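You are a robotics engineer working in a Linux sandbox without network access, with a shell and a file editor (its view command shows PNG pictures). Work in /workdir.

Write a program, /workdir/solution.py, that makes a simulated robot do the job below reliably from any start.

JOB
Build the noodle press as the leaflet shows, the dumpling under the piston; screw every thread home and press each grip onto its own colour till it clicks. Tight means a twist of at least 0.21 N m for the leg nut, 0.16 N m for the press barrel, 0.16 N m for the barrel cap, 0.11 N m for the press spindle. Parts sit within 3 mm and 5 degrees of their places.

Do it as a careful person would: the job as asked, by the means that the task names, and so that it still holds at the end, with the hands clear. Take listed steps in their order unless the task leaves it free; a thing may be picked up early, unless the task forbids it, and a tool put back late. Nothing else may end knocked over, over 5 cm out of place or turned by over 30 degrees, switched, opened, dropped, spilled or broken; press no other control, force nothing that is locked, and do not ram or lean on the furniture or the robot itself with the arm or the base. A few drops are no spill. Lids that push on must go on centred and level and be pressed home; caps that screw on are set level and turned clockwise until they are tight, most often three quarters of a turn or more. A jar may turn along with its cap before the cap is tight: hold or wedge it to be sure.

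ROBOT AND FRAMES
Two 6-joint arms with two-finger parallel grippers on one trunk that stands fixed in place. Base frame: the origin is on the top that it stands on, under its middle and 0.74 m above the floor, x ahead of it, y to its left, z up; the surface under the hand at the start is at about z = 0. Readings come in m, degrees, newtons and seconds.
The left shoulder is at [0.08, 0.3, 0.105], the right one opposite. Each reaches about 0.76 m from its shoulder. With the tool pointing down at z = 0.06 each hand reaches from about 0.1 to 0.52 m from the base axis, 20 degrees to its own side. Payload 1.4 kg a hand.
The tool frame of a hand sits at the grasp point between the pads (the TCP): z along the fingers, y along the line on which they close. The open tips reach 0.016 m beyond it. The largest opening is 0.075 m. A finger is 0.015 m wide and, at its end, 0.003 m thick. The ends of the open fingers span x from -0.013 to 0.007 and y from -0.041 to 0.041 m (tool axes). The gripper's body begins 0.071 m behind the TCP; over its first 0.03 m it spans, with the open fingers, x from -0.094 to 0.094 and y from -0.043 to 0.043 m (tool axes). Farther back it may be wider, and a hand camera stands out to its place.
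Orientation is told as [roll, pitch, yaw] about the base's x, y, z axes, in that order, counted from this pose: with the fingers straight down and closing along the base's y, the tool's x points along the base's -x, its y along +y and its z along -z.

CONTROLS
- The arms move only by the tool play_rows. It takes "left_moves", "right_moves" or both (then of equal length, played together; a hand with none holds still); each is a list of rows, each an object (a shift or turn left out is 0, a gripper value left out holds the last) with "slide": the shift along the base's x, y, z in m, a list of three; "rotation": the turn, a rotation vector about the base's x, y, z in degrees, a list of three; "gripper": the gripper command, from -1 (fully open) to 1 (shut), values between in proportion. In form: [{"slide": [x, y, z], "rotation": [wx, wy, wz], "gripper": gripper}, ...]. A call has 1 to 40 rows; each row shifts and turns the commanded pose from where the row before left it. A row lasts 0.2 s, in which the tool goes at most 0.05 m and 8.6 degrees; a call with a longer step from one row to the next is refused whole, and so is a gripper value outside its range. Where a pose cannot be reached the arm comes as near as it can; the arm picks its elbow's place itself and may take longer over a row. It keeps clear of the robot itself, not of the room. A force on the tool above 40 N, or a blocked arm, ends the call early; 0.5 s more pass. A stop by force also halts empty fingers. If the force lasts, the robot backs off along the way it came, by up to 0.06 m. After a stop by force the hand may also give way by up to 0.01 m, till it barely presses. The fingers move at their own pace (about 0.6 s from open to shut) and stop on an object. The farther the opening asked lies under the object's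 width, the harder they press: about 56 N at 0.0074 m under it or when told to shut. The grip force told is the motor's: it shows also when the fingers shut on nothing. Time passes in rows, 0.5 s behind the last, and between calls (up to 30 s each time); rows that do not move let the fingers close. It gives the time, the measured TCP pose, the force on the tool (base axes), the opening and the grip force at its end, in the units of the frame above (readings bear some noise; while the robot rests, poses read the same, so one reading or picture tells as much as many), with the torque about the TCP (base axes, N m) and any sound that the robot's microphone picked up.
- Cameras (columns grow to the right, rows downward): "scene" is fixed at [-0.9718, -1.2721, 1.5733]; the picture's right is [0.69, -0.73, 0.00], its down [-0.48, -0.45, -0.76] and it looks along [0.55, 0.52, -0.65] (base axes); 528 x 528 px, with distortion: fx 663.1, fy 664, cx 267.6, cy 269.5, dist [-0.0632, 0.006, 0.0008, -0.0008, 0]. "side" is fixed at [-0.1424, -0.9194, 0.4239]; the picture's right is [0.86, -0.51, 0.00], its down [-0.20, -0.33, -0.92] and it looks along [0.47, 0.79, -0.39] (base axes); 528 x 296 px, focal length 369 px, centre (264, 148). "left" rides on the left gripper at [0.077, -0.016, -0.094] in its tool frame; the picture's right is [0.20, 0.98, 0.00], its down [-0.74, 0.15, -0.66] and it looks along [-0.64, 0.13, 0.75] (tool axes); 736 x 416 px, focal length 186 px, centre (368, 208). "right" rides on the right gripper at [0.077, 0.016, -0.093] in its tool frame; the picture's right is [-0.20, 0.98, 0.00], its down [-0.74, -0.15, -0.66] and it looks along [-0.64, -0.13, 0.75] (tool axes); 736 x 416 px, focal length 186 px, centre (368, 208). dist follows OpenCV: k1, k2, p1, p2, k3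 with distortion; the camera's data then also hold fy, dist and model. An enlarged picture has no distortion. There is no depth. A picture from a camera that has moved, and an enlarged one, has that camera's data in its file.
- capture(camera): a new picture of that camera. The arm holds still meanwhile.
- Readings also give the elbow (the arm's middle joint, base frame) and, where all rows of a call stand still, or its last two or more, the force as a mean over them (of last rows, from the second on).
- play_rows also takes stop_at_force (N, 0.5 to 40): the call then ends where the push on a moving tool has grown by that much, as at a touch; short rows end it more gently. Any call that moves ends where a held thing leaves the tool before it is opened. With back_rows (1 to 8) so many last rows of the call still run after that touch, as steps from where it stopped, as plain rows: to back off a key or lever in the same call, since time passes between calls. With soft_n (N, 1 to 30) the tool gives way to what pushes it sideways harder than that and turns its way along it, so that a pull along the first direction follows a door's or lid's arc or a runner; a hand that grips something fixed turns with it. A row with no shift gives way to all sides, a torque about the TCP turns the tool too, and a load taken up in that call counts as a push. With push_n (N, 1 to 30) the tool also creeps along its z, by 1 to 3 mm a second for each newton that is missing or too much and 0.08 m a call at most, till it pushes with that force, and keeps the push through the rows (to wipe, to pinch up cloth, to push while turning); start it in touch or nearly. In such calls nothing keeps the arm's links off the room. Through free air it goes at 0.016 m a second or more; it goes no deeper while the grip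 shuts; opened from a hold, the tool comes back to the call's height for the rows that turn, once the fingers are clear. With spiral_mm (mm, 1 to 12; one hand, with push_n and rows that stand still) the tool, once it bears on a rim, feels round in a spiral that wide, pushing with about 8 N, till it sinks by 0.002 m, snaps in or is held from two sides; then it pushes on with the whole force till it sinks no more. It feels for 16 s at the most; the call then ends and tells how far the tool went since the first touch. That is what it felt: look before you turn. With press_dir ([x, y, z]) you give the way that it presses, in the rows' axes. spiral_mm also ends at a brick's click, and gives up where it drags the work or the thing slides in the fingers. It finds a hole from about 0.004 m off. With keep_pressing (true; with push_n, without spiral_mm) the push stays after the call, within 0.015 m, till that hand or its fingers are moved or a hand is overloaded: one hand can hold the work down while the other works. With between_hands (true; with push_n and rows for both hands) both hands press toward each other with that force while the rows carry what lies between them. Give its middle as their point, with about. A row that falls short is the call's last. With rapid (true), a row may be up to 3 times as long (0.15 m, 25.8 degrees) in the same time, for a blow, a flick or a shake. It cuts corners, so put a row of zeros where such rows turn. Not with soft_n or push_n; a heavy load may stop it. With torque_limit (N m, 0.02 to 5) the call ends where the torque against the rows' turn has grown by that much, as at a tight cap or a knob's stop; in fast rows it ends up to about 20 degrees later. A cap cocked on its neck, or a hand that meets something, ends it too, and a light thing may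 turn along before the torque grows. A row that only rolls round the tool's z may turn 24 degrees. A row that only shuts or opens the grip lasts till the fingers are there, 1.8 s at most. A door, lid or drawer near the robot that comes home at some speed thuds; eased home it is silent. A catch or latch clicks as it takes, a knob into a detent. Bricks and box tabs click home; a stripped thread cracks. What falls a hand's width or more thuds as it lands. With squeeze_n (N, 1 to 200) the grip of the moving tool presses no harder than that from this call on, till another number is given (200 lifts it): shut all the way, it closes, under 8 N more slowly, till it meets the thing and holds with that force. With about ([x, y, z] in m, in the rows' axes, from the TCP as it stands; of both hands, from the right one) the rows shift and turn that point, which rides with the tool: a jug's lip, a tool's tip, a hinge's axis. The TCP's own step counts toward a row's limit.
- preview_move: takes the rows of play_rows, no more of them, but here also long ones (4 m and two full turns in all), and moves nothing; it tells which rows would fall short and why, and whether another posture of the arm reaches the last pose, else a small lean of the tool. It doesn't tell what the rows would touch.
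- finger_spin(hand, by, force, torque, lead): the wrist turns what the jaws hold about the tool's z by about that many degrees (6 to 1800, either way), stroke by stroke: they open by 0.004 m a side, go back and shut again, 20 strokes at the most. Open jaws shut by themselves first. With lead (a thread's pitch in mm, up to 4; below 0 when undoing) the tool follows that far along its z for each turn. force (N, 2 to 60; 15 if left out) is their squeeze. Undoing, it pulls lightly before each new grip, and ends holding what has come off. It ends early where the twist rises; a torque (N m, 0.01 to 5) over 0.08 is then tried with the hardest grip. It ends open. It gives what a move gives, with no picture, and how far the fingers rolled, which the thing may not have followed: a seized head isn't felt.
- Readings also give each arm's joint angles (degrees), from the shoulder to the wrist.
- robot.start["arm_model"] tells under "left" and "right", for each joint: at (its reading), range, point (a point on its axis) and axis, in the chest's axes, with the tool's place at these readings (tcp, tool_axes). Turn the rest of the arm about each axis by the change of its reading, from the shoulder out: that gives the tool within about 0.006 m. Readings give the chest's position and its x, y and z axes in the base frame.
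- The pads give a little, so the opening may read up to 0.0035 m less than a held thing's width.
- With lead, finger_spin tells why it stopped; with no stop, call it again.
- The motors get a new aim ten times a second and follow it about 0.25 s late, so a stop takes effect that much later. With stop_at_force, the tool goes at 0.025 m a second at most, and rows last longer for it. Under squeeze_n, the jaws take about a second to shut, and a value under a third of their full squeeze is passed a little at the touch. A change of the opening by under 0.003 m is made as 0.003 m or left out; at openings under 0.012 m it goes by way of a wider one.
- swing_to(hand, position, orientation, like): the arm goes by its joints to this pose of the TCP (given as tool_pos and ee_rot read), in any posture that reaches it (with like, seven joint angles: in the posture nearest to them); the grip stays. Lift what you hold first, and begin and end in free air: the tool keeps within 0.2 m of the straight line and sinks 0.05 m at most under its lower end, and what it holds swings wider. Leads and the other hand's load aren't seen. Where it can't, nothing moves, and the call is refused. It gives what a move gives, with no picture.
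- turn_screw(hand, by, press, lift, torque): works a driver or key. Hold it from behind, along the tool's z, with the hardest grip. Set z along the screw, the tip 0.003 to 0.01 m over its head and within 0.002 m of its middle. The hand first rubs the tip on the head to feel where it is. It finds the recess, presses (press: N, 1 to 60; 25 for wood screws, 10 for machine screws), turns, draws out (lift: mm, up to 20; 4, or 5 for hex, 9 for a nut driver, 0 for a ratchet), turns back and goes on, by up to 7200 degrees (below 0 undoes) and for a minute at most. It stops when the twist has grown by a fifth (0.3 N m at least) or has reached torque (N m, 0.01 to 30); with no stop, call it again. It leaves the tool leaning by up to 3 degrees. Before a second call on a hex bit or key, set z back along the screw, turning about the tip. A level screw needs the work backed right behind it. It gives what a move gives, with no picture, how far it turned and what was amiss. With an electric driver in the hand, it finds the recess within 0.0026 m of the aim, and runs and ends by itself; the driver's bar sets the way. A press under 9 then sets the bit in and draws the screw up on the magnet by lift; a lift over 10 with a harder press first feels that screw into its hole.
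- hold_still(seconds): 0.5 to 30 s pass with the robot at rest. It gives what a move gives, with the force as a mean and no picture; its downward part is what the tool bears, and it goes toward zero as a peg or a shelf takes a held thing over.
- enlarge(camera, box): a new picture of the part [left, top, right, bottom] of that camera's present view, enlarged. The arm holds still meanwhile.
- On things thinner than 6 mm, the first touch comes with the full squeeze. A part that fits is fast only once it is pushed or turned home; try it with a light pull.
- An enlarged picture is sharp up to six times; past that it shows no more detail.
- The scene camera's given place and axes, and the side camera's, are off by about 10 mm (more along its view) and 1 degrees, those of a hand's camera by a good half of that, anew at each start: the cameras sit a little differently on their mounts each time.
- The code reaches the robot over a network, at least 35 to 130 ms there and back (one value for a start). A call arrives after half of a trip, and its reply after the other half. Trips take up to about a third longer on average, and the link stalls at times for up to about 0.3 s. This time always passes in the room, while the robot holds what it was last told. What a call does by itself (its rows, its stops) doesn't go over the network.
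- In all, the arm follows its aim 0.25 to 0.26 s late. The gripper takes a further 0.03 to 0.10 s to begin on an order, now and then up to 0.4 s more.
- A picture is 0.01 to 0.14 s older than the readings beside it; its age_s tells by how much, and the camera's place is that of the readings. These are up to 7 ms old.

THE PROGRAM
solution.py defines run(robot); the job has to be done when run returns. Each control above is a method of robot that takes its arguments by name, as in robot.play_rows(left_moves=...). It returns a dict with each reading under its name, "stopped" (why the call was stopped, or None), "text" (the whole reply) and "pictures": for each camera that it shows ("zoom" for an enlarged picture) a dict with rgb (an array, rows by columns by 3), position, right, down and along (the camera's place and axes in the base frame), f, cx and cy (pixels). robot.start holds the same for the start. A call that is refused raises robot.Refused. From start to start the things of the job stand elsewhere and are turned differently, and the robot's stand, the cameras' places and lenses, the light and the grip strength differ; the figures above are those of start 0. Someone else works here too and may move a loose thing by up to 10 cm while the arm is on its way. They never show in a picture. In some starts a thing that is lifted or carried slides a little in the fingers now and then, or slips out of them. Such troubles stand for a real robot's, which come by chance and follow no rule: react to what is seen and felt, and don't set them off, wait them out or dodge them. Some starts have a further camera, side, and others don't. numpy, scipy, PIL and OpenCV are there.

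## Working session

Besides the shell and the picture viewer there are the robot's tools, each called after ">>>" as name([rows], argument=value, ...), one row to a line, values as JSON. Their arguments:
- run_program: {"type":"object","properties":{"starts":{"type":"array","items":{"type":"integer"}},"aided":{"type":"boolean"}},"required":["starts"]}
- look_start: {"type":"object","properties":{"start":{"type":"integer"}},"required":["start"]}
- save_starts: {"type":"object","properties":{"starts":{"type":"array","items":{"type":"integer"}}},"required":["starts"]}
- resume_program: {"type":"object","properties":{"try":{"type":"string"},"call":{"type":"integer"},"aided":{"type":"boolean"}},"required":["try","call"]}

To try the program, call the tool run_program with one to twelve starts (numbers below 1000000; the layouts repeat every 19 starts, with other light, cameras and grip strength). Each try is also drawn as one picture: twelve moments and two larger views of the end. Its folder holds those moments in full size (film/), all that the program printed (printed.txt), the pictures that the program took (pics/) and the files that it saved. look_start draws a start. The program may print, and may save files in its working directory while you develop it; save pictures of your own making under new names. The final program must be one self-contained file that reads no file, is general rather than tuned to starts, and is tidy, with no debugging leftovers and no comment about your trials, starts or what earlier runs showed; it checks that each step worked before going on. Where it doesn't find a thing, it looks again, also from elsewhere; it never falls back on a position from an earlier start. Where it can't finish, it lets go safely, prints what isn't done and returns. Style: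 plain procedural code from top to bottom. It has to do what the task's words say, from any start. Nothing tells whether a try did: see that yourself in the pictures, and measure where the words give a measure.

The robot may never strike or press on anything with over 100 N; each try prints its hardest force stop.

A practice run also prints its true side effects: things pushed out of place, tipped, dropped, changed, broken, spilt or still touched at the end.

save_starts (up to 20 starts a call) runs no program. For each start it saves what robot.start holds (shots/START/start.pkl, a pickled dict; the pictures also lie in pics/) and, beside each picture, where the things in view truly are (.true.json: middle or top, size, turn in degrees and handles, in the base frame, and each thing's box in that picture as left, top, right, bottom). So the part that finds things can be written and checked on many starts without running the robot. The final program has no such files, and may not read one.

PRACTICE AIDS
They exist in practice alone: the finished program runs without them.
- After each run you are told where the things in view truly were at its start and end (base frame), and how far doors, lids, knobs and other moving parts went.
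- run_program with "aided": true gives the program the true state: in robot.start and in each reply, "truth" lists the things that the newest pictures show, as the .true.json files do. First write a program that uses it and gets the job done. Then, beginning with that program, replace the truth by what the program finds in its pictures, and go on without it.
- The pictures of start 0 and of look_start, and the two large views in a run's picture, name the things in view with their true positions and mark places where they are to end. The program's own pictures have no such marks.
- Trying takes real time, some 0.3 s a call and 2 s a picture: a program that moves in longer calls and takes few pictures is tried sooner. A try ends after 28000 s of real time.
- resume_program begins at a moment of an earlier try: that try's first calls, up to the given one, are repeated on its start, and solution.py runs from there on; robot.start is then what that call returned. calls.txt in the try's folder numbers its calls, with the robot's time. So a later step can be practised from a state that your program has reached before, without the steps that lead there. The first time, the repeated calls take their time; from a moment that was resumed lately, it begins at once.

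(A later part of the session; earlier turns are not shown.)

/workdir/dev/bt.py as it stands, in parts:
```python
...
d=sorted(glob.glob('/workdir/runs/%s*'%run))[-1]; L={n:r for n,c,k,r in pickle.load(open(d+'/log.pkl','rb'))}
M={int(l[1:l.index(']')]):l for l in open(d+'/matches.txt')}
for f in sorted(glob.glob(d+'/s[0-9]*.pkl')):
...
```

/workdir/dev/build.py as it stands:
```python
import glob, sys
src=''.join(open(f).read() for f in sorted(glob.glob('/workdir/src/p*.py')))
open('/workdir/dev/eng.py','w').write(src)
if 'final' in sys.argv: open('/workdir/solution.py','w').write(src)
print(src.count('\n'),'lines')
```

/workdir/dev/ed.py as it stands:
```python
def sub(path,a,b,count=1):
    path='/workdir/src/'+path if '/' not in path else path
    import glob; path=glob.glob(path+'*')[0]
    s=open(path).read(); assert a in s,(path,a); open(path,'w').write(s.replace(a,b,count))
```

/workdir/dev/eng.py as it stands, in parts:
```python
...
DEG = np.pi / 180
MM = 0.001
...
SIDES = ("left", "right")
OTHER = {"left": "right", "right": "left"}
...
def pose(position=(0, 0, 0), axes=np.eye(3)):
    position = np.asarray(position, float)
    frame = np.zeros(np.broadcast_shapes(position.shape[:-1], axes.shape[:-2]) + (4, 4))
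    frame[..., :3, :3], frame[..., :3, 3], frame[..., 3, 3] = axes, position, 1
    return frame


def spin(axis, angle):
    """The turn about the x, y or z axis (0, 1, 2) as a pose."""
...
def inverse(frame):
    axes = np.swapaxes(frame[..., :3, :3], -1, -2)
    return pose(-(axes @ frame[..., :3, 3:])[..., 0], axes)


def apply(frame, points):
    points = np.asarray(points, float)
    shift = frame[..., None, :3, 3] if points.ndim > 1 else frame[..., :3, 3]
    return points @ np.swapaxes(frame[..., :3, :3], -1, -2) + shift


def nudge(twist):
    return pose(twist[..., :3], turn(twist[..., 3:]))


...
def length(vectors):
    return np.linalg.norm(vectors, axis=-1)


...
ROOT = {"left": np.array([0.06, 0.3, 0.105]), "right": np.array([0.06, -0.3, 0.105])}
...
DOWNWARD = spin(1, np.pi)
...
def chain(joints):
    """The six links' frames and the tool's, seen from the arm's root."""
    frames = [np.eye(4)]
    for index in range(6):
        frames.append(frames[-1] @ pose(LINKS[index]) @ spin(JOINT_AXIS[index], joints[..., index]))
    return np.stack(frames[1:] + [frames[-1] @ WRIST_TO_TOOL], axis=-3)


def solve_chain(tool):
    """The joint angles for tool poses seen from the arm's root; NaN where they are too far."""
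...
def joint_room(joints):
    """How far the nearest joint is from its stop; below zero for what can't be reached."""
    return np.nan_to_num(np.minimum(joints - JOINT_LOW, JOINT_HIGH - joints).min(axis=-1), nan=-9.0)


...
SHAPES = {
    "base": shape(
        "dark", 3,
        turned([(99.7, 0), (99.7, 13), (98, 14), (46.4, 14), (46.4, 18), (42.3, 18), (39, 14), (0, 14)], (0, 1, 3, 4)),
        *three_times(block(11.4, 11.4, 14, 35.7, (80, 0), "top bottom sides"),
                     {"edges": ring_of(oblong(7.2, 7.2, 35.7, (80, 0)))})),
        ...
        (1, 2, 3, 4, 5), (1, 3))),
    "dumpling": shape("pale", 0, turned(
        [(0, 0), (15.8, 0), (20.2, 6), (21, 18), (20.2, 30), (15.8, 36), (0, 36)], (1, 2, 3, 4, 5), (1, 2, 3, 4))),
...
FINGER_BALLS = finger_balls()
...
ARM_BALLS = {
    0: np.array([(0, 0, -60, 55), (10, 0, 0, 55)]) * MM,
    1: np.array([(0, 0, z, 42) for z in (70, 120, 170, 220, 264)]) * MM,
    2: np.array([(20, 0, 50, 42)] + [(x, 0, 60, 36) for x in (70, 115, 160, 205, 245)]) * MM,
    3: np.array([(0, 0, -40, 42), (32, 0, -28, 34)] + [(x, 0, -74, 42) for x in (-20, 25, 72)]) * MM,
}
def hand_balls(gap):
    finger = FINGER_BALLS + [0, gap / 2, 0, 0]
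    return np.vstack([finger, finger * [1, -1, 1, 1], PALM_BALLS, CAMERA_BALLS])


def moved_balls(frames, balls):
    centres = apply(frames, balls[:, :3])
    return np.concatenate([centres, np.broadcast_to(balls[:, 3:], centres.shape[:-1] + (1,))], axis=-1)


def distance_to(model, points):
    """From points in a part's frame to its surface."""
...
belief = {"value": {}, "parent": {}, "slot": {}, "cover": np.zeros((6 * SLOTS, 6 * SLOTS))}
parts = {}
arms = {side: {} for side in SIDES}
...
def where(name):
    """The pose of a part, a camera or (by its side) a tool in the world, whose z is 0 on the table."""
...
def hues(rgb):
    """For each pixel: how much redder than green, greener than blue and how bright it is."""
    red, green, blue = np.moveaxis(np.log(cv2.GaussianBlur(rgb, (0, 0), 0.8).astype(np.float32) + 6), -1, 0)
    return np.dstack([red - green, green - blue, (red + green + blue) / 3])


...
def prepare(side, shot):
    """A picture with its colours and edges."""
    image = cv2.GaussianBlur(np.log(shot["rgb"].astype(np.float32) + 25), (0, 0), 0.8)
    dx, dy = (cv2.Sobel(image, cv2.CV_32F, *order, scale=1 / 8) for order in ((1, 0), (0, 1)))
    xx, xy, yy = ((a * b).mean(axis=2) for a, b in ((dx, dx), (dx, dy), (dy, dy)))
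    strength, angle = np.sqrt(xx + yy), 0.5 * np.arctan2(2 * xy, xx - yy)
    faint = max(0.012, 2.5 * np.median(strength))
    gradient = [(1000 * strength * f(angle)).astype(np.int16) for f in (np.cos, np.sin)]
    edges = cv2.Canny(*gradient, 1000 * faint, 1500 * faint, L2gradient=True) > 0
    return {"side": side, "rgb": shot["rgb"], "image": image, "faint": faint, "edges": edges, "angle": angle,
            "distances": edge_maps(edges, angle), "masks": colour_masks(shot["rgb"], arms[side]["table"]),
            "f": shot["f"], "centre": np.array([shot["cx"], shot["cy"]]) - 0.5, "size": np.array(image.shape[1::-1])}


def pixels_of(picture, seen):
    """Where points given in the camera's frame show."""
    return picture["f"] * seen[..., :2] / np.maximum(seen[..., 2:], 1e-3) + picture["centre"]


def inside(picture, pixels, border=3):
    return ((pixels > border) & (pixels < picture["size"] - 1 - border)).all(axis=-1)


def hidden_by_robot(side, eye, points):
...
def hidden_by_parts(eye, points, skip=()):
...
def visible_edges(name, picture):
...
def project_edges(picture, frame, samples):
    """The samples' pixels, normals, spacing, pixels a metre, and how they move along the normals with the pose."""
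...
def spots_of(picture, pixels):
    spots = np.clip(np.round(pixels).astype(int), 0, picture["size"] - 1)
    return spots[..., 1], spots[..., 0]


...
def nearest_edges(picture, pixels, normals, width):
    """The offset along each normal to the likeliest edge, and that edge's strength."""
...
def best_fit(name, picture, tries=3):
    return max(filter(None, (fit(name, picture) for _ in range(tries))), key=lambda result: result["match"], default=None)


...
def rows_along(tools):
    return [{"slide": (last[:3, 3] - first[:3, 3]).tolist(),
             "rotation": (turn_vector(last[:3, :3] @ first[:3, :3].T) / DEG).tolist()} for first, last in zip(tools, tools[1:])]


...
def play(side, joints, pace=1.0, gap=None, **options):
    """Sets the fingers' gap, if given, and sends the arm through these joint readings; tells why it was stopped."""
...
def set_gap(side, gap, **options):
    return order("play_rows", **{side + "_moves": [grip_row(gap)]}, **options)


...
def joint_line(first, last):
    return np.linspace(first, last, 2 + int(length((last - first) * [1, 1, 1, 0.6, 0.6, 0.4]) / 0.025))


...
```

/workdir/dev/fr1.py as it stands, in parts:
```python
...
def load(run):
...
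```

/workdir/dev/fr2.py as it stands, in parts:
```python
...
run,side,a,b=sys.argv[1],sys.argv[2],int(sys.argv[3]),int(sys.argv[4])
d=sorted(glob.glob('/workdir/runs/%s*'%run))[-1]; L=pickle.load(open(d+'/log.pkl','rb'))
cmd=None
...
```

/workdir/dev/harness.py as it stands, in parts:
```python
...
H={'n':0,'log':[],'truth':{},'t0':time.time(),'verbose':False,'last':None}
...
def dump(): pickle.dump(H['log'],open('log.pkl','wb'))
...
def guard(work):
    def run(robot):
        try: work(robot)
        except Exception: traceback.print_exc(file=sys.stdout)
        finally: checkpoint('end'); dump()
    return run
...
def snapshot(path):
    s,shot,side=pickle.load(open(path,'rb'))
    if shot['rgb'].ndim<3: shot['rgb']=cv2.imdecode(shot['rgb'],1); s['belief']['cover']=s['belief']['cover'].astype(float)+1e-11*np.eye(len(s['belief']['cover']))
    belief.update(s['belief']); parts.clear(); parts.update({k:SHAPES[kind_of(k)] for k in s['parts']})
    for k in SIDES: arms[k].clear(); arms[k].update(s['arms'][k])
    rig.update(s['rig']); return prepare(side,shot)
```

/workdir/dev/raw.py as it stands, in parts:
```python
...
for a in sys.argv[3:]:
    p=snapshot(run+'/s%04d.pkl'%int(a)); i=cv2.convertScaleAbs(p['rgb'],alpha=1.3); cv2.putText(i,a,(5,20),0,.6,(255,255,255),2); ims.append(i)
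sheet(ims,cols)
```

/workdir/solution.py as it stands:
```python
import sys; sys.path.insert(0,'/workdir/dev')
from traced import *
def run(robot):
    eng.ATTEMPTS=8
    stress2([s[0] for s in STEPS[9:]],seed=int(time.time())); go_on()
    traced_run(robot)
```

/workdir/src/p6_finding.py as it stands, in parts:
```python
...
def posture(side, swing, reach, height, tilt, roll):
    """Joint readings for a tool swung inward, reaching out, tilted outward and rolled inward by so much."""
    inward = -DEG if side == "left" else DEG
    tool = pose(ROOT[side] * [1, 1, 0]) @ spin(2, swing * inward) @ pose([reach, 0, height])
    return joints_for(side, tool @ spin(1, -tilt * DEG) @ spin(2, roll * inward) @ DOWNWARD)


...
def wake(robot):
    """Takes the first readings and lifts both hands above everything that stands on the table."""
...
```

```bash
cd /workdir/dev; cat > du.py <<'E'
from harness import *
import glob
out=[]
for run in sys.argv[1:]:
    d=sorted(glob.glob('/workdir/runs/%s*'%run))[-1]
    for l in open(d+'/matches.txt'):
        n=int(l[1:l.index(']')]); m=re.search(r'dumpling ([\d.]+)',l)
        if not m or not (l.split()[1]=='dumpling' or l.split()[1]=='barrel' and l.split()[3]=='dumpling'): continue
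        p=snapshot(d+'/s%04d.pkl'%n)
        samples,numbers=visible_edges('dumpling',p)
        if len(samples)<20: continue
        frame=inverse(where(p['side']+' camera'))@where('dumpling')
        pixels,normals,spacing,scale,_=project_edges(p,frame,samples)
        sides=ConvexHull(pixels).equations
        allp=pixels_of(p,apply(frame,np.vstack(parts['dumpling']['edges'])[:,:3])); sides=ConvexHull(allp).equations
        outer=(pixels@sides[:,:2].T+sides[:,2]).max(axis=1)>-0.06*np.ptp(allp,axis=0).max()
        near=max(1,.17*MM*scale.mean())
        off,st=nearest_edges(p,pixels,normals,1.3*near); w=np.minimum(spacing,6)
        ok=(st>p['faint'])&(abs(off)<1.2*near); ok2=(st>p['faint'])&(abs(off)<2.5*near)
        print(run,n,belief['parent']['dumpling'],m.group(1),'faint %.3f near %.1f outer share %.2f'%(p['faint'],near,w@outer/w.sum()),'ok outer %.2f inner %.2f'%(w@(ok&outer)/(w@outer+1e-9),w@(ok&~outer)/(w@~outer+1e-9)),'wide %.2f'%(w@(ok2&outer)/(w@outer+1e-9)),'strength',np.percentile(st[outer],[20,50,80]).round(3) if outer.any() else '')
E
python du.py 066 069 076 | cut -c1-150
```

```text
066 608 None 0.93 faint 0.012 near 1.0 outer share 0.89 ok outer 0.50 inner 0.06 wide 0.73 strength [0.024 0.066 0.197]
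066 612 None 0.92 faint 0.012 near 1.0 outer share 0.89 ok outer 0.48 inner 0.33 wide 0.71 strength [0.019 0.066 0.151]
066 618 right 0.98 faint 0.013 near 1.0 outer share 0.86 ok outer 0.53 inner 0.79 wide 0.96 strength [0.065 0.147 0.212]
066 620 right 0.90 faint 0.013 near 1.0 outer share 0.86 ok outer 0.63 inner 0.95 wide 0.91 strength [0.02  0.058 0.204]
066 623 right 0.99 faint 0.015 near 1.0 outer share 0.82 ok outer 0.96 inner 0.97 wide 0.99 strength [0.081 0.264 0.466]
066 641 barrel 1.00 faint 0.018 near 1.0 outer share 0.58 ok outer 0.69 inner 0.32 wide 1.00 strength [0.058 0.197 0.281]
069 720 None 0.88 faint 0.022 near 1.0 outer share 0.83 ok outer 0.97 inner 0.37 wide 0.98 strength [0.074 0.097 0.114]
069 721 None 0.80 faint 0.019 near 1.0 outer share 0.86 ok outer 0.39 inner 0.14 wide 0.71 strength [0.039 0.065 0.099]
069 724 None 0.76 faint 0.020 near 1.0 outer share 0.88 ok outer 0.35 inner 0.47 wide 0.52 strength [0.016 0.035 0.075]
069 728 right 0.92 faint 0.021 near 1.0 outer share 0.85 ok outer 0.52 inner 0.81 wide 0.95 strength [0.054 0.074 0.11 ]
069 730 right 0.87 faint 0.018 near 1.0 outer share 0.85 ok outer 0.73 inner 0.86 wide 0.96 strength [0.036 0.06  0.164]
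069 733 right 0.95 faint 0.021 near 1.0 outer share 0.81 ok outer 0.84 inner 0.93 wide 0.96 strength [0.055 0.214 0.468]
069 751 barrel 0.92 faint 0.033 near 1.0 outer share 0.54 ok outer 0.48 inner 0.24 wide 0.93 strength [0.065 0.216 0.307]
076 1259 None 0.71 faint 0.025 near 1.0 outer share 1.00 ok outer 0.58 inner 0.00 wide 0.75 strength [0.022 0.069 0.167]
076 1375 None 0.71 faint 0.020 near 1.0 outer share 0.85 ok outer 0.67 inner 0.10 wide 0.92 strength [0.03  0.052 0.08 ]
076 1376 None 0.73 faint 0.014 near 1.0 outer share 0.90 ok outer 0.69 inner 0.35 wide 0.87 strength [0.019 0.035 0.062]
076 1427 None 0.61 faint 0.023 near 1.0 outer share 0.86 ok outer 0.56 inner 0.18 wide 0.67 strength [0.021 0.037 0.059]
076 1428 None 0.66 faint 0.016 near 1.0 outer share 0.90 ok outer 0.37 inner 0.27 wide 0.63 strength [0.014 0.025 0.046]
076 1432 None 0.73 faint 0.016 near 1.1 outer share 0.91 ok outer 0.20 inner 0.21 wide 0.42 strength [0.015 0.035 0.083]
076 1436 right 0.71 faint 0.017 near 1.1 outer share 0.81 ok outer 0.61 inner 0.20 wide 0.85 strength [0.026 0.064 0.189]
076 1438 right 0.91 faint 0.016 near 1.1 outer share 0.80 ok outer 0.64 inner 0.76 wide 0.80 strength [0.034 0.098 0.213]
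076 1444 barrel 0.39 faint 0.029 near 1.0 outer share 0.57 ok outer 0.16 inner 0.12 wide 0.31 strength [0.    0.    0.099]
076 1449 None 0.87 faint 0.013 near 1.0 outer share 0.79 ok outer 0.60 inner 0.14 wide 0.82 strength [0.049 0.078 0.096]
076 1453 None 0.61 faint 0.017 near 1.0 outer share 0.90 ok outer 0.19 inner 0.62 wide 0.44 strength [0.013 0.024 0.047]
076 1457 None 0.73 faint 0.019 near 1.1 outer share 0.91 ok outer 0.67 inner 0.62 wide 0.80 strength [0.022 0.065 0.184]
076 1460 right 0.66 faint 0.019 near 1.1 outer share 0.93 ok outer 0.63 inner 0.90 wide 0.67 strength [0.018 0.041 0.182]
076 1462 right 0.09 faint 0.016 near 1.1 outer share 0.93 ok outer 0.05 inner 0.00 wide 0.08 strength [0. 0. 0.]
076 1463 right 0.29 faint 0.017 near 1.1 outer share 0.93 ok outer 0.05 inner 0.00 wide 0.06 strength [0. 0. 0.]
076 1464 right 0.40 faint 0.017 near 1.1 outer share 0.93 ok outer 0.05 inner 0.00 wide 0.07 strength [0. 0. 0.]
076 1466 None 0.07 faint 0.015 near 1.0 outer share 0.86 ok outer 0.04 inner 0.00 wide 0.05 strength [0. 0. 0.]
076 1473 None 0.95 faint 0.014 near 1.0 outer share 0.90 ok outer 0.93 inner 1.00 wide 0.98 strength [0.051 0.076 0.102]
076 1493 None 0.89 faint 0.016 near 1.1 outer share 0.92 ok outer 0.83 inner 1.00 wide 0.99 strength [0.044 0.065 0.09 ]
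076 1496 None 0.71 faint 0.019 near 1.1 outer share 0.91 ok outer 0.67 inner 0.80 wide 0.92 strength [0.047 0.069 0.1  ]
076 1527 None 0.66 faint 0.017 near 1.0 outer share 0.90 ok outer 0.32 inner 0.00 wide 0.53 strength [0.015 0.034 0.071]
076 1531 None 0.60 faint 0.018 near 1.0 outer share 0.88 ok outer 0.40 inner 0.11 wide 0.67 strength [0.032 0.078 0.14 ]
076 1534 right 0.73 faint 0.020 near 1.0 outer share 0.81 ok outer 0.43 inner 0.21 wide 0.89 strength [0.063 0.126 0.223]
076 1536 right 0.60 faint 0.018 near 1.0 outer share 0.81 ok outer 0.49 inner 0.21 wide 0.80 strength [0.023 0.105 0.272]
076 1541 right 0.55 faint 0.014 near 1.0 outer share 0.82 ok outer 0.65 inner 0.74 wide 0.97 strength [0.043 0.07  0.221]
076 1547 None 0.65 faint 0.013 near 1.0 outer share 0.87 ok outer 0.35 inner 0.05 wide 0.68 strength [0.018 0.042 0.086]
076 1602 None 0.87 faint 0.012 near 1.1 outer share 1.00 ok outer 0.32 inner 0.00 wide 0.69 strength [0.013 0.043 0.063]
076 1606 None 0.86 faint 0.013 near 1.1 outer share 1.00 ok outer 0.46 inner 0.00 wide 0.78 strength [0.026 0.053 0.11 ]
076 1610 right 0.93 faint 0.014 near 1.2 outer share 0.85 ok outer 0.43 inner 0.67 wide 0.90 strength [0.039 0.076 0.153]
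076 1613 right 0.89 faint 0.013 near 1.2 outer share 0.97 ok outer 0.29 inner 0.84 wide 0.92 strength [0.021 0.047 0.197]
076 1617 right 0.78 faint 0.025 near 1.2 outer share 0.97 ok outer 0.43 inner 0.85 wide 0.95 strength [0.078 0.192 0.329]
076 1622 None 0.87 faint 0.018 near 1.1 outer share 1.00 ok outer 0.33 inner 0.00 wide 0.68 strength [0.023 0.08  0.138]
076 1631 None 0.38 faint 0.013 near 1.0 outer share 0.86 ok outer 0.17 inner 0.09 wide 0.27 strength [0.    0.013 0.062]
076 1634 None 0.30 faint 0.012 near 1.0 outer share 0.88 ok outer 0.01 inner 0.06 wide 0.05 strength [0. 0. 0.]
076 1648 None 0.25 faint 0.018 near 1.0 outer share 0.86 ok outer 0.13 inner 0.00 wide 0.29 strength [0.    0.016 0.047]
076 1653 None 0.22 faint 0.012 near 1.0 outer share 0.88 ok outer 0.17 inner 0.06 wide 0.27 strength [0.    0.    0.036]
076 1660 None 0.51 faint 0.012 near 1.0 outer share 0.80 ok outer 0.40 inner 0.14 wide 0.82 strength [0.048 0.064 0.085]
076 1663 None 0.27 faint 0.012 near 1.0 outer share 0.89 ok outer 0.03 inner 0.00 wide 0.04 strength [0. 0. 0.]
076 1688 None 0.45 faint 0.012 near 1.0 outer share 0.74 ok outer 0.18 inner 0.18 wide 0.39 strength [0.    0.016 0.045]
```

```bash
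cd /workdir; cp -r src dev/src_bak_2130; PYTHONPATH=dev python - <<'E'
from ed import sub
sub('p4','''    blur = (0.4 if name == "dumpling" else 0.05) * MM + 0.1 * length(frame[:3, 3]) / picture["f"]
''','''    blur, grain = np.array((0.4, 0.45) if name == "dumpling" else (0.05, 0.17)) * MM
    blur += 0.1 * length(frame[:3, 3]) / picture["f"]
''')
sub('p4','near = max(1.0, 0.17 * MM * scale.mean())','near = max(1.0, grain * scale.mean())')
E
python dev/build.py; cd dev; cat > du.py <<'E'
from harness import *
import glob
for run in sys.argv[1:]:
    d=sorted(glob.glob('/workdir/runs/%s*'%run))[-1]; row=[]
    for l in open(d+'/matches.txt'):
        n=int(l[1:l.index(']')]); m=re.search(r'dumpling ([\d.]+)',l)
        if not m or not (l.split()[1]=='dumpling' or l.split()[1]=='barrel' and l.split()[3]=='dumpling'): continue
        p=snapshot(d+'/s%04d.pkl'%n)
        r=best_fit('dumpling',p)
        if not r: continue
        fr=where('dumpling')@nudge(r['change']); eye=where(p['side']+' camera')[:3,3]
        pts=apply(fr,parts['dumpling']['middle']+.8*(parts['dumpling']['corners']-parts['dumpling']['middle']))
        pts=pts[~hidden_by_robot(p['side'],eye,pts)&~hidden_by_parts(eye,pts,['dumpling'])]
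        px=pixels_of(p,apply(inverse(where(p['side']+' camera')),pts)); px=px[inside(p,px)]
        h=(hues(p['rgb'])-arms[p['side']]['table'])[spots_of(p,px)]
        print(run,n,belief['parent']['dumpling'],m.group(1),'-> %.2f'%r['match'],len(px),'pale %.2f'%p['masks']['pale'][spots_of(p,px)].mean(),'yellow',np.percentile(h[:,1],[20,50,80]).round(2) if len(px) else '')
E
python du.py 066 069 076 | cut -c1-150
```

```text
2605 lines
066 608 None 0.93 -> 0.93 82 pale 0.61 yellow [-0.12 -0.1  -0.07]
066 612 None 0.92 -> 0.98 82 pale 0.51 yellow [-0.11 -0.08 -0.06]
066 618 right 0.98 -> 0.99 82 pale 0.49 yellow [-0.11 -0.08 -0.06]
066 620 right 0.90 -> 0.92 82 pale 0.60 yellow [-0.11 -0.09 -0.07]
066 623 right 0.99 -> 0.99 82 pale 0.90 yellow [-0.12 -0.1  -0.09]
066 641 barrel 1.00 -> 1.00 82 pale 1.00 yellow [-0.15 -0.13 -0.11]
069 720 None 0.88 -> 0.87 82 pale 0.82 yellow [-0.12 -0.11 -0.08]
069 721 None 0.80 -> 0.86 82 pale 0.77 yellow [-0.13 -0.11 -0.08]
069 724 None 0.76 -> 0.86 82 pale 0.70 yellow [-0.12 -0.11 -0.07]
069 728 right 0.92 -> 0.97 82 pale 0.68 yellow [-0.12 -0.1  -0.07]
069 730 right 0.87 -> 0.98 82 pale 0.79 yellow [-0.12 -0.11 -0.08]
069 733 right 0.95 -> 0.96 82 pale 0.99 yellow [-0.13 -0.12 -0.1 ]
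069 751 barrel 0.92 -> 1.00 82 pale 0.95 yellow [-0.14 -0.12 -0.09]
076 1259 None 0.71 -> 0.72 66 pale 0.42 yellow [-0.11 -0.06 -0.03]
076 1375 None 0.71 -> 0.70 82 pale 0.39 yellow [-0.1  -0.08 -0.06]
076 1376 None 0.73 -> 0.87 82 pale 0.57 yellow [-0.11 -0.09 -0.06]
076 1427 None 0.61 -> 0.59 82 pale 0.24 yellow [-0.08 -0.07 -0.06]
076 1428 None 0.66 -> 0.77 82 pale 0.33 yellow [-0.09 -0.07 -0.05]
076 1432 None 0.73 -> 0.87 82 pale 0.27 yellow [-0.08 -0.07 -0.05]
076 1436 right 0.71 -> 0.89 82 pale 0.11 yellow [-0.07 -0.06 -0.05]
076 1438 right 0.91 -> 0.96 82 pale 0.27 yellow [-0.08 -0.07 -0.05]
076 1444 barrel 0.39 -> 0.54 82 pale 0.09 yellow [0.02 0.07 0.17]
076 1449 None 0.87 -> 0.91 82 pale 0.99 yellow [-0.12 -0.12 -0.1 ]
076 1453 None 0.61 -> 0.70 82 pale 0.18 yellow [-0.08 -0.07 -0.05]
076 1457 None 0.73 -> 0.84 82 pale 0.21 yellow [-0.08 -0.07 -0.06]
076 1460 right 0.66 -> 0.79 82 pale 0.23 yellow [-0.08 -0.07 -0.05]
076 1462 right 0.09 -> 0.15 82 pale 0.55 yellow [-0.12 -0.1  -0.01]
076 1463 right 0.29 -> 0.41 78 pale 0.67 yellow [-0.15 -0.12 -0.02]
076 1464 right 0.40 -> 0.49 72 pale 0.60 yellow [-0.16 -0.11 -0.02]
076 1466 None 0.07 -> 0.06 82 pale 0.13 yellow [-0.01 -0.    0.01]
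076 1473 None 0.95 -> 0.99 82 pale 0.99 yellow [-0.12 -0.11 -0.11]
076 1493 None 0.89 -> 0.99 82 pale 1.00 yellow [-0.12 -0.11 -0.1 ]
076 1496 None 0.71 -> 0.98 82 pale 0.93 yellow [-0.11 -0.11 -0.09]
076 1527 None 0.66 -> 0.82 82 pale 0.80 yellow [-0.12 -0.1  -0.08]
076 1531 None 0.60 -> 0.94 82 pale 0.78 yellow [-0.12 -0.11 -0.08]
076 1534 right 0.73 -> 0.96 82 pale 0.76 yellow [-0.11 -0.1  -0.08]
076 1536 right 0.60 -> 0.77 82 pale 0.90 yellow [-0.11 -0.1  -0.08]
076 1541 right 0.55 -> 0.95 81 pale 0.79 yellow [-0.13 -0.12 -0.08]
076 1547 None 0.65 -> 0.86 82 pale 0.94 yellow [-0.12 -0.11 -0.09]
076 1602 None 0.87 -> 0.99 82 pale 1.00 yellow [-0.14 -0.12 -0.11]
076 1606 None 0.86 -> 0.97 82 pale 1.00 yellow [-0.14 -0.13 -0.12]
076 1610 right 0.93 -> 1.00 79 pale 1.00 yellow [-0.14 -0.13 -0.12]
076 1613 right 0.89 -> 0.99 82 pale 1.00 yellow [-0.14 -0.13 -0.12]
076 1617 right 0.78 -> 0.95 82 pale 0.16 yellow [-0.01  0.    0.02]
076 1622 None 0.87 -> 0.93 82 pale 0.26 yellow [-0.08 -0.03 -0.  ]
076 1631 None 0.38 -> 0.60 82 pale 0.68 yellow [-0.11 -0.1  -0.08]
076 1634 None 0.30 -> 0.43 82 pale 0.80 yellow [-0.14 -0.12 -0.08]
076 1648 None 0.25 -> 0.34 82 pale 1.00 yellow [-0.1  -0.08 -0.05]
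076 1653 None 0.22 -> 0.45 82 pale 0.88 yellow [-0.14 -0.12 -0.09]
076 1660 None 0.51 -> 0.73 82 pale 1.00 yellow [-0.14 -0.12 -0.11]
076 1663 None 0.27 -> 0.39 82 pale 0.72 yellow [-0.14 -0.13 -0.01]
076 1688 None 0.45 -> 0.62 82 pale 0.82 yellow [-0.14 -0.13 -0.09]
```

```bash
cd /workdir/dev; python - <<'E'
import pickle,glob,re
L=pickle.load(open(glob.glob('/workdir/runs/076*')[0]+'/log.pkl','rb'))
last=None;cnt=0
for n,c,k,r in L:
    if 575<=n<=750:
        s='left' if 'left_moves' in k else 'right'
        if c=='preview_move':
            m=re.search(r'fall short: row ([\d, ]+)',r['text']); why=set(re.findall(r"would meet [a-z' ]+|joint[a-z ]+|too far",r['text']))
            t='%s prev %d rows: %s %s'%(s[0],len(k[s+'_moves']),m and m.group(1)[:30],why or '')
        else: t='%s %s %s'%(c[:4],s[0],r.get(s+'_tool_pos',''))
        if t==last: cnt+=1; continue
        if cnt: print('   x',cnt+1); cnt=0
        print(n,t); last=t
E
```

```text
575 play l [0.1295, -0.2322, 0.0659]
576 play l [0.1291, -0.2326, 0.0649]
577 play l [0.126, -0.2184, 0.0983]
578 play l [0.1495, -0.2027, 0.1268]
579 r prev 9 rows: 7, 8, 9  {"would meet the robot's body"}
580 r prev 9 rows: 6, 7, 8, 9  {'would meet the other arm'}
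581 r prev 9 rows: 7, 8, 9  {"would meet the robot's body"}
582 r prev 9 rows: 8, 9  {"would meet the robot's body"}
583 r prev 9 rows: 5, 6, 7, 8, 9  {'would meet the other arm'}
584 play l [0.1797, 0.4975, 0.2439]
585 play r [0.1537, -0.4772, 0.232]
586 r prev 12 rows: None 
587 play r [0.1397, -0.2453, 0.0566]
588 capt r 
589 enla r 
590 r prev 9 rows: 9  {"would meet the robot's body"}
591 play r [0.1413, -0.2449, 0.0569]
592 r prev 9 rows: 1, 2, 3, 4, 5, 6, 7, 8, 9  {"would meet the robot's body"}
   x 2
594 play r [0.1413, -0.2449, 0.0569]
595 r prev 40 rows: 37, 38, 39, 40  {"would meet the robot's body"}
   x 7
602 r prev 40 rows: 36, 37, 38, 39, 40  {"would meet the robot's body"}
603 r prev 40 rows: 37, 38, 39, 40  {"would meet the robot's body"}
   x 4
607 r prev 40 rows: 38, 39, 40  {"would meet the robot's body"}
   x 12
619 play r [0.1414, -0.2449, 0.057]
620 r prev 9 rows: 8, 9  {"would meet the robot's body"}
621 r prev 9 rows: 1, 2, 3, 4, 5, 6, 7, 8, 9  {"would meet the robot's body"}
622 play r [0.1414, -0.2449, 0.057]
623 r prev 36 rows: None 
624 play r [0.207, -0.1733, 0.1934]
625 play r [0.1529, -0.2074, 0.0729]
626 play r [0.1435, -0.2462, 0.0567]
627 capt r 
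628 enla r 
629 r prev 9 rows: 8, 9  {"would meet the robot's body"}
630 play r [0.143, -0.2467, 0.0564]
631 r prev 9 rows: 8, 9  {"would meet the robot's body"}
   x 2
633 r prev 9 rows: 1, 3, 4, 5, 6, 7, 8, 9  {"would meet the robot's body"}
634 r prev 9 rows: 8  {"would meet the robot's body"}
635 r prev 9 rows: 8, 9  {"would meet the robot's body"}
   x 2
637 r prev 9 rows: 1, 2, 3, 4, 5, 6, 7, 8, 9  {"would meet the robot's body"}
638 play r [0.1423, -0.2474, 0.0569]
639 r prev 40 rows: 39, 40  {"would meet the robot's body"}
   x 12
651 r prev 40 rows: 38, 39  {"would meet the robot's body"}
   x 3
654 r prev 40 rows: 39, 40  {"would meet the robot's body"}
655 r prev 40 rows: 38, 39, 40  {"would meet the robot's body"}
   x 4
659 r prev 40 rows: 39, 40  {"would meet the robot's body"}
660 r prev 40 rows: 38, 39, 40  {"would meet the robot's body"}
   x 3
663 play r [0.1421, -0.2473, 0.057]
664 r prev 9 rows: 9  {"would meet the robot's body"}
665 r prev 9 rows: 1, 3, 4, 5, 6, 7, 8, 9  {"would meet the robot's body"}
666 play r [0.1419, -0.2475, 0.0569]
667 r prev 40 rows: 39, 40  {"would meet the robot's body"}
   x 24
691 play r [0.1413, -0.2472, 0.0566]
692 r prev 9 rows: 8  {"would meet the robot's body"}
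693 r prev 9 rows: 1, 2, 3, 4, 5, 6, 7, 8, 9  {"would meet the robot's body"}
694 r prev 9 rows: None 
695 r prev 9 rows: 9  {"would meet the robot's body"}
696 play l [0.1789, 0.4972, 0.2435]
697 l prev 9 rows: None 
698 r prev 9 rows: None 
699 r prev 9 rows: 3, 4, 5, 6, 7, 8, 9  {"would meet the robot's body"}
700 l prev 9 rows: None 
   x 2
702 r prev 9 rows: 1, 2, 3, 4, 5, 6, 7, 8, 9  {"would meet the robot's body"}
   x 2
704 play r [0.1417, -0.2475, 0.0566]
705 r prev 40 rows: None 
706 play r [0.1471, -0.2385, 0.0954]
707 play r [0.2209, -0.1919, 0.1484]
708 play r [0.1471, -0.2417, 0.0774]
709 play r [0.1405, -0.2521, 0.0661]
710 play r [0.1413, -0.2512, 0.0652]
711 r prev 9 rows: 1, 2, 3, 4, 5, 6, 7, 8, 9  {"would meet the robot's body"}
   x 2
713 l prev 9 rows: None 
714 r prev 9 rows: None 
715 r prev 9 rows: 1, 2, 3, 4, 5, 6, 7, 8, 9  {"would meet the robot's body"}
716 l prev 9 rows: None 
717 r prev 9 rows: None 
718 r prev 9 rows: 8, 9  {"would meet the robot's body"}
   x 2
720 r prev 9 rows: 9  {"would meet the robot's body"}
   x 2
722 r prev 9 rows: 4, 5, 6, 8, 9  {"would meet the robot's body"}
723 r prev 9 rows: 9  {"would meet the robot's body"}
724 r prev 9 rows: 8, 9  {"would meet the robot's body"}
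   x 2
726 r prev 9 rows: 1, 2, 3, 4, 5, 6, 7, 8, 9  {"would meet the robot's body"}
727 r prev 9 rows: 9  {"would meet the robot's body"}
   x 2
729 r prev 9 rows: 4, 8, 9  {"would meet the robot's body"}
730 r prev 9 rows: 8, 9  {"would meet the robot's body"}
731 r prev 9 rows: 9  {"would meet the robot's body"}
   x 2
733 l prev 9 rows: None 
734 r prev 9 rows: 3, 4, 5, 6, 7, 8, 9  {"would meet the robot's body"}
   x 2
736 r prev 9 rows: 2, 3, 4, 5, 6, 7, 8, 9  {"would meet the robot's body"}
737 r prev 9 rows: None 
738 l prev 9 rows: None 
739 r prev 9 rows: None 
740 r prev 9 rows: 1, 2, 3, 4, 5, 6, 7, 8, 9  {"would meet the robot's body"}
   x 2
742 play r [0.1415, -0.2515, 0.0653]
743 r prev 36 rows: None 
744 play r [0.2101, -0.2179, 0.2121]
745 play r [0.1707, -0.2311, 0.0811]
746 play r [0.143, -0.2452, 0.0574]
747 capt r 
748 enla r 
   x 2
750 r prev 9 rows: 8, 9  {"would meet the robot's body"}
```

```bash
cd /workdir; cat dev/gd3.py; sed -n 260,472p src/p6_finding.py | grep -n "def \|colour_distances" ; grep -n '"mount"\|"pole"\|"robot"\|"stand"' src/*.py
```

```text
from gd2 import *
import collections
def alld(side,gap,q):
    fr=pose(ROOT[side])@chain(q); hb=moved_balls(fr[6],hand_balls(gap)); res={}
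    nf=2*len(FINGER_BALLS); groups={'fing':hb[:nf],'palm':hb[nf:nf+len(PALM_BALLS)],'cam':hb[nf+len(PALM_BALLS):],'wr':moved_balls(fr[3],ARM_BALLS[3])}
    for g,h in groups.items():
        for link in (0,1):
            b=moved_balls(fr[link],ARM_BALLS[link]); res[g+str(link)]=(length(h[:,None,:3]-b[:,:3])-h[:,3:]-b[:,3]).min()/MM
        res[g+'P']=(distance_to(SHAPES['pole'],h[:,:3])-h[:,3]).min()/MM
        res[g+'M']=(distance_to(SHAPES['mount'],h[:,:3]-ROOT[side]*[1,1,0])-h[:,3]).min()/MM
    return res
if __name__=='__main__':
  Free=[];Bd=[]
  out,ql=pickle.load(open('/workdir/runs/031_start0/prev.pkl','rb'))
  for gap,pole,qs,text in out:
    if 'every' in text: Free+=[alld('right',gap,q) for q in qs[-3:]]; continue
    k=int(re.search(r'\(row (\d+)',text).group(1))-1
    if k>3: Bd.append(alld('right',gap,(qs[k]+qs[k-1])/2)); Free.append(alld('right',gap,qs[k-1]))
  for f in sorted(glob.glob('/workdir/runs/0[4-7]*/log.pkl')):
    try: L=pickle.load(open(f,'rb'))
    except Exception: continue
    for n,c,k,d in L:
        if c=='play_rows':
            side='left' if 'left_moves' in k else 'right'; q=solve_chain(read_tool(d,side))
            if q[2]>35*DEG or 'body' in d['text']: (Bd if 'body' in d['text'] else Free).append(alld(side,d[side+'_finger_gap'],q))
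  pickle.dump((Free,Bd),open('/tmp/guard.pkl','wb'))
  print(len(Free),len(Bd))
  for k in Free[0]: print(k,'free',np.percentile([f[k] for f in Free],[0,.3,1,3]).round(),'bd',np.percentile([f[k] for f in Bd],[0,10,30,50]).round())
8:def posture(side, swing, reach, height, tilt, roll):
15:def park(side):
21:def viewpoints(side, target, distances, elevations=(35, 85)):
23:    def some(low, high):
33:def glimpse_base(side):
43:def find_base():
65:def calibrate(side):
92:def well_seen(side, joints, cells):
101:def explore(wanted, centre, reach, views, fallen=False):
127:def ledges(centre):
141:def strange_edges(picture):
151:def likely_rests(name, picture, spots):
154:    off_colour, guesses = colour_distances(picture, model["colour"]), []
168:def comb(name, centre, views):
190:def wake(robot):
206:def take_stock():
src/p2_shapes.py:131:    "pole": shape("dark", 0, turned([(47, 0), (47, 90), (22, 110), (22, 380), (80, 420), (80, 600)])),
src/p2_shapes.py:132:    "mount": shape("dark", 2, block(39, 103, 0, 10)),
src/p5_motion.py:37:        reply = getattr(rig["robot"], control)(**arguments)
src/p5_motion.py:38:    except rig["robot"].Refused as refusal:
src/p6_finding.py:451:    rig.update({"robot": robot, "floor": 0.1, "unrest": 0.0, "done": [], "mat": np.zeros((0, 3)),
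src/p6_finding.py:456:    add_part("pole", pose(-ROOT["left"]), FIXED, "left root")
```

```bash
cd /workdir; sed -n 266,282p src/p6_finding.py; sed -n 449,472p src/p6_finding.py; cat > dev/exp_guard.py <<'E'
import sys; sys.path.insert(0,'/workdir/dev')
from harness import *
def near(side,q,gap):
    fr=pose(ROOT[side])@chain(q); h=np.concatenate([moved_balls(fr[:,6],hand_balls(gap)[2*len(FINGER_BALLS)*0::1]),moved_balls(fr[:,3],ARM_BALLS[3])],axis=1)
    c,r=h[...,:3],h[...,3]; flat=c.reshape(-1,3)
    d=distance_to(SHAPES['pole'],flat).reshape(r.shape)
    for s in SIDES: d=np.minimum(d,distance_to(SHAPES['mount'],flat-ROOT[s]*[1,1,0]).reshape(r.shape))
    for b in ARM_BALLS[0]: d=np.minimum(d,length(c-ROOT[OTHER[side]]-[0,0,b[2]])-b[3])
    for link,bs in ((0,ARM_BALLS[0]),(1,ARM_BALLS[1][:3])):
        for b in np.moveaxis(moved_balls(fr[:,link],bs),1,0): d=np.minimum(d,length(c-b[:,None,:3])-b[:,3:])
    return (d-r).min(axis=1),(c[...,2]-r).min(axis=1)
def spokes(side,gap,rng,count):
    out=[]
    while len(out)<count:
        n=3000; u=rng.random(); centre=ROOT[side][:2] if u<.6 else np.zeros(2) if u<.75 else ROOT[OTHER[side]][:2]
        a=rng.uniform(-1.9,1.9,n); r=rng.uniform(.05,.19,n)
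        p=np.c_[centre+r[:,None]*np.c_[np.cos(a),np.sin(a)],rng.uniform(.008,.1,n)]
        b=np.arctan2(p[:,1]-ROOT[side][1],p[:,0]-ROOT[side][0])
        T=pose(p-ROOT[side])@spin(2,b)@spin(1,-rng.uniform(-35,70,n)*DEG)@spin(0,rng.normal(size=n)*25*DEG)@spin(2,rng.uniform(-115,115,n)*DEG)@DOWNWARD
        q=solve_chain(T); q=q[(joint_room(q)>2*DEG)&(np.abs(q[:,0])<125*DEG)]
        if not len(q): continue
        d,z=near(side,q,gap); q=q[(d<0)&(d>-.012)&(z>0)][:8]
        for e in q:
            s=e+rng.normal(size=(60,6))*[.25,.2,.3,.3,.25,.4]; s=s[joint_room(s)>2*DEG]
            if not len(s): continue
            d,z=near(side,s,gap); s=s[(d>.05)&(z>0)]
            if len(s): out.append(np.linspace(s[np.argmin(length(s-e))],e,22))
    return out
def run(robot):
    H['last']=robot.start; wake(robot); rng=np.random.default_rng(0); data=[]
    for side,gap,count in (('right',.041,900),('right',.075,500),('right',.015,300),('left',.05,400)):
        for s in SIDES: play(s,joint_line(arms[s]['joints'],posture(s,60,.22,.2,20,0) if s!=side else posture(s,-10,.3,.17,20,0))[1:])
        set_gap(side,gap)
        for qs in spokes(side,gap,rng,count):
            here=arms[side]['joints']; via=np.r_[qs[0,0],here[1:]]
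            path=np.vstack([np.linspace(here,via,4),np.linspace(via,qs[0],6)[1:-1],qs])
            try: text=robot.preview_move(**{side+'_moves':rows_along(chain(path)[:,6])})['text']
            except robot.Refused as e: text='REFUSED '+str(e)
            data.append((side,gap,path,text,arms[OTHER[side]]['joints']))
        pickle.dump(data,open('guard.pkl','wb'))
    print(len(data),data[0][3][:600])
E
cd dev; python - <<'E'
from exp_guard import *
t=time.time(); s=spokes('right',.041,np.random.default_rng(0),50); print(time.time()-t,len(s))
E
```

```text
def posture(side, swing, reach, height, tilt, roll):
    """Joint readings for a tool swung inward, reaching out, tilted outward and rolled inward by so much."""
    inward = -DEG if side == "left" else DEG
    tool = pose(ROOT[side] * [1, 1, 0]) @ spin(2, swing * inward) @ pose([reach, 0, height])
    return joints_for(side, tool @ spin(1, -tilt * DEG) @ spin(2, roll * inward) @ DOWNWARD)


def park(side):
    """Swings an arm out of the other's way."""
    home = posture(side, -60, 0.22, 0.24, 22, 0)
    return length(arms[side]["joints"] - home) < 6 * DEG or travel(side, home)


def viewpoints(side, target, distances, elevations=(35, 85)):
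    """Joint readings, with room around the arm, at which its camera sees the target clear of its fingers."""
    def some(low, high):
def wake(robot):
    """Takes the first readings and lifts both hands above everything that stands on the table."""
    rig.update({"robot": robot, "floor": 0.1, "unrest": 0.0, "done": [], "mat": np.zeros((0, 3)),
                "misses": {}, "last seen": {}, "taken from": {}, "base astray": False})
    for side in SIDES:
        doubt_arm(side)
    note_reading(robot.start)
    add_part("pole", pose(-ROOT["left"]), FIXED, "left root")
    for number, side in enumerate(SIDES, 1):
        add_part(f"mount {number}", raised(-ROOT[side][2]), FIXED, side + " root")
    for side in SIDES:
        start_afresh(side)
        swing = arms[side]["joints"][0] / DEG * (-1 if side == "left" else 1)
        play(side, joint_line(arms[side]["joints"], posture(side, swing, 0.3, 0.2, 15, 0))[1:])


def take_stock():
    """Calibrates both arms and finds every part."""
    side = find_base()
    calibrate(side)
    calibrate(OTHER[side])
    place_leaflet()
    explore(LOOSE_PARTS + ("spindle",), middle_of("base") + [0.05, 0, 0], 0.45, 40)
    rig["floor"] = 0.0
0.934624433517456 52
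```

```bash
cd /workdir; cp dev/exp_guard.py solution.py
```

```text
(no output)
```

>>> run_program(starts=[0], aided=true)

```text
start 0: the program ran to its end; ended at 216 s after 2128 calls; force stops 0; side effects: none; picture: runs/077_start0/film.png
truly, at the start (base frame, m): press base middle [0.271, -0.11, 0.018], turned -90.0 degrees; noodle dish middle [0.197, 0.315, 0.014], turned 89.0 degrees; press leg middle [0.377, -0.289, 0.054], turned -90.0 degrees; press leg middle [0.377, -0.339, 0.054], turned -90.0 degrees; press leg middle [0.377, -0.389, 0.054], turned -90.0 degrees; press top plate middle [0.161, 0.113, 0.009], turned -107.0 degrees; noodle die middle [0.176, -0.401, 0.008], turned -166.0 degrees; rice dumpling middle [0.484, 0.149, 0.02], turned 95.0 degrees; press piston middle [0.246, -0.279, 0.015], turned -157.0 degrees; leg nut middle [0.416, -0.161, 0.007], turned 70.0 degrees; leg nut middle [0.004, -0.213, 0.007], turned 132.0 degrees; leg nut middle [0.032, -0.11, 0.007], turned -141.0 degrees; press barrel middle [0.343, 0.299, 0.039], turned 100.0 degrees; barrel cap middle [0.2, -0.536, 0.014], turned -172.0 degrees; press spindle middle [0.377, -0.449, 0.046], turned 0.0 degrees; red spindle grip middle [0.272, -0.39, 0.011], turned -85.0 degrees
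truly, at the end (base frame, m): press base middle [0.271, -0.11, 0.018], turned -90.0 degrees; noodle dish middle [0.197, 0.315, 0.014], turned 89.0 degrees; press leg middle [0.377, -0.289, 0.054], turned -90.0 degrees; press leg middle [0.377, -0.339, 0.054], turned -90.0 degrees; press leg middle [0.377, -0.389, 0.054], turned -90.0 degrees; press top plate middle [0.161, 0.113, 0.009], turned -107.0 degrees; noodle die middle [0.176, -0.401, 0.008], turned -166.0 degrees; rice dumpling middle [0.484, 0.149, 0.02], turned 95.0 degrees; press piston middle [0.246, -0.279, 0.015], turned -157.0 degrees; leg nut middle [0.416, -0.161, 0.007], turned 70.0 degrees; leg nut middle [0.004, -0.213, 0.007], turned 132.0 degrees; leg nut middle [0.032, -0.11, 0.007], turned -141.0 degrees; press barrel middle [0.343, 0.299, 0.039], turned 100.0 degrees; barrel cap middle [0.2, -0.536, 0.014], turned -172.0 degrees; press spindle middle [0.377, -0.449, 0.046], turned 0.0 degrees; red spindle grip middle [0.272, -0.39, 0.011], turned -85.0 degrees
2114 right hand would fall short: row 11, 12, 13, 14, 15, 16, 17, 18, 19, 20, 21, 22, 23, 24, 25, 26, 27, 28, 29 (row 11: the arm would meet the other arm; short by 0.004 m and 1.0 degrees; no clear posture reaches the last pose from here; it does with the tool turned by [7.0, 12.0, 6.0] degrees about the base axes)
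```

```bash
cd /workdir/dev; cat > gd4.py <<'E'
from harness import *
import collections
D=pickle.load(open('/workdir/runs/077_start0/guard.pkl','rb')); B=[]; cnt=collections.Counter(); FREE=[]
for side,gap,path,text,other in D:
    m=re.search(r'fall short: row ([\d, ]+)\(row \d+: ([^;]+);',text)
    if not m: cnt['none' if 'every' in text else text[:40]]+=1; FREE+=[(side,gap,path[-1])]*('every' in text); continue
    rows=[int(x) for x in re.findall(r'\d+',m.group(1))]
    if rows[0]<=8: cnt['early']+=1; continue
    cnt[m.group(2)]+=1
    B.append((side,gap,path[rows[0]-1],path[rows[0]],m.group(2),other))
def groups(side,gap,q):
    fr=pose(ROOT[side])@chain(q); hb=moved_balls(fr[6],hand_balls(gap)); nf=2*len(FINGER_BALLS)
    return fr,{'fing':hb[:nf],'palm':hb[nf:nf+12],'motor':hb[nf+12:nf+16],'stalk':hb[nf+16:nf+18],'cam':hb[nf+18:],'wr':moved_balls(fr[3],ARM_BALLS[3]),'fore':moved_balls(fr[2],ARM_BALLS[2][3:])}
def alld(side,gap,q,other):
    fr,G=groups(side,gap,q); res={}; fo=pose(ROOT[OTHER[side]])@chain(other)
    for g,h in G.items():
        for key,f,bs in (('0',fr[0],ARM_BALLS[0]),('1',fr[1],ARM_BALLS[1][:3]),('o0',fo[0],ARM_BALLS[0]),('o1',fo[1],ARM_BALLS[1])):
            b=moved_balls(f,bs); res[g+key]=(length(h[:,None,:3]-b[:,:3])-h[:,3:]-b[:,3]).min()/MM
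        res[g+'P']=(distance_to(SHAPES['pole'],h[:,:3])-h[:,3]).min()/MM
        res[g+'M']=(distance_to(SHAPES['mount'],h[:,:3]-ROOT[side]*[1,1,0])-h[:,3]).min()/MM
        res[g+'oM']=(distance_to(SHAPES['mount'],h[:,:3]-ROOT[OTHER[side]]*[1,1,0])-h[:,3]).min()/MM
    return res
if __name__=='__main__':
    print(cnt)
    R=[(alld(s,g,(a+b)/2,o),w) for s,g,a,b,w,o in B]
    by=collections.defaultdict(list)
    for r,w in R: k=min(r,key=r.get); by[k,w[-8:]].append(r[k])
    for k in sorted(by): print(k,len(by[k]),np.percentile(by[k],[0,10,50,90,100]).round())
    for k in R[0][0]: print(k,np.percentile([r[k] for r,w in R],[0,1,3,10]).round(),end=' | ')
E
python gd4.py
```

```text
Counter({'early': 959, "the arm would meet the robot's body": 699, 'none': 416, 'the arm would meet the other arm': 38, 'joint 4 at its end (1 is at the shoulder)': 1, "the arm can't take that pose from this posture": 1})
('cam0', "t's body") 135 [-17.  -5.  -1.   7.  34.]
('cam1', 'houlder)') 1 [60. 60. 60. 60. 60.]
('cam1', "t's body") 137 [-11.  -7.  -1.  12.  34.]
('cam1', 'ther arm') 2 [42. 44. 51. 59. 61.]
('camM', "t's body") 2 [ 5.  6. 10. 14. 15.]
('camP', "t's body") 6 [-20. -19. -12.  -7.  -6.]
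('camP', 'ther arm') 12 [-19. -17.  31.  90. 101.]
('camo0', 'ther arm') 3 [ 7. 19. 69. 82. 85.]
('camoM', 'ther arm') 4 [ 28.  52. 111. 129. 136.]
('fing0', "t's body") 265 [-7. -2.  3. 15. 42.]
('fingM', "t's body") 41 [-2.  2. 12. 26. 44.]
('fingP', "t's body") 13 [-9. -7. -2.  1.  4.]
('fingP', 'ther arm') 12 [-2. -1. 31. 56. 59.]
('fingoM', 'ther arm') 2 [35. 41. 66. 91. 97.]
('fore1', ' posture') 1 [74. 74. 74. 74. 74.]
('foreP', "t's body") 1 [-17. -17. -17. -17. -17.]
('foreP', 'ther arm') 3 [-4. 13. 84. 86. 86.]
('motorP', "t's body") 1 [-2. -2. -2. -2. -2.]
('palm0', "t's body") 72 [-6. -4.  2.  9. 16.]
('wr0', "t's body") 24 [-8. -6.  1. 10. 31.]
('wrP', "t's body") 2 [-1.  2. 12. 23. 25.]
fing0 [-7. -4. -2. -0.] | fing1 [17. 26. 31. 37.] | fingo0 [ -3. 115. 177. 318.] | fingo1 [  1. 134. 202. 348.] | fingP [-9. -2. 23. 93.] | fingM [-2.  4.  9. 18.] | fingoM [ 34.  92. 137. 274.] | palm0 [-6. -3. -1.  4.] | palm1 [19. 28. 33. 39.] | palmo0 [ 28. 137. 194. 316.] | palmo1 [ 18. 160. 213. 342.] | palmP [ -1.  25.  55. 110.] | palmM [29. 43. 51. 64.] | palmoM [ 53. 108. 149. 270.] | motor0 [-2.  7. 13. 24.] | motor1 [31. 46. 49. 55.] | motoro0 [ 60. 155. 222. 335.] | motoro1 [ 43. 186. 235. 354.] | motorP [ -2.  47.  74. 129.] | motorM [42. 55. 66. 80.] | motoroM [ 65. 129. 169. 280.] | stalk0 [-3.  3. 12. 22.] | stalk1 [13. 21. 26. 32.] | stalko0 [ 51. 177. 245. 382.] | stalko1 [ 84. 200. 265. 400.] | stalkP [  1.  26.  79. 148.] | stalkM [45. 64. 76. 97.] | stalkoM [ 56. 140. 190. 333.] | cam0 [-17.  -6.  -4.  -1.] | cam1 [-11.  -7.  -6.  -0.] | camo0 [  7. 141. 248. 379.] | camo1 [ 58. 167. 267. 399.] | camP [-20.  -5.  58. 134.] | camM [ 4. 33. 42. 72.] | camoM [ 28. 115. 199. 331.] | wr0 [-8. -1.  5. 22.] | wr1 [10. 24. 28. 37.] | wro0 [ 99. 182. 213. 307.]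 | wro1 [ 74. 199. 220. 319.] | wrP [ -1.  44.  76. 131.] | wrM [ 60.  84.  93. 109.] | wroM [ 90. 129. 163. 239.] | fore0 [27. 64. 72. 93.] | fore1 [11. 33. 40. 50.] | foreo0 [126. 245. 284. 369.] | foreo1 [154. 249. 285. 376.] | foreP [-17.  68.  92. 141.] | foreM [110. 146. 164. 192.] | foreoM [104. 205. 231. 294.] | 
```

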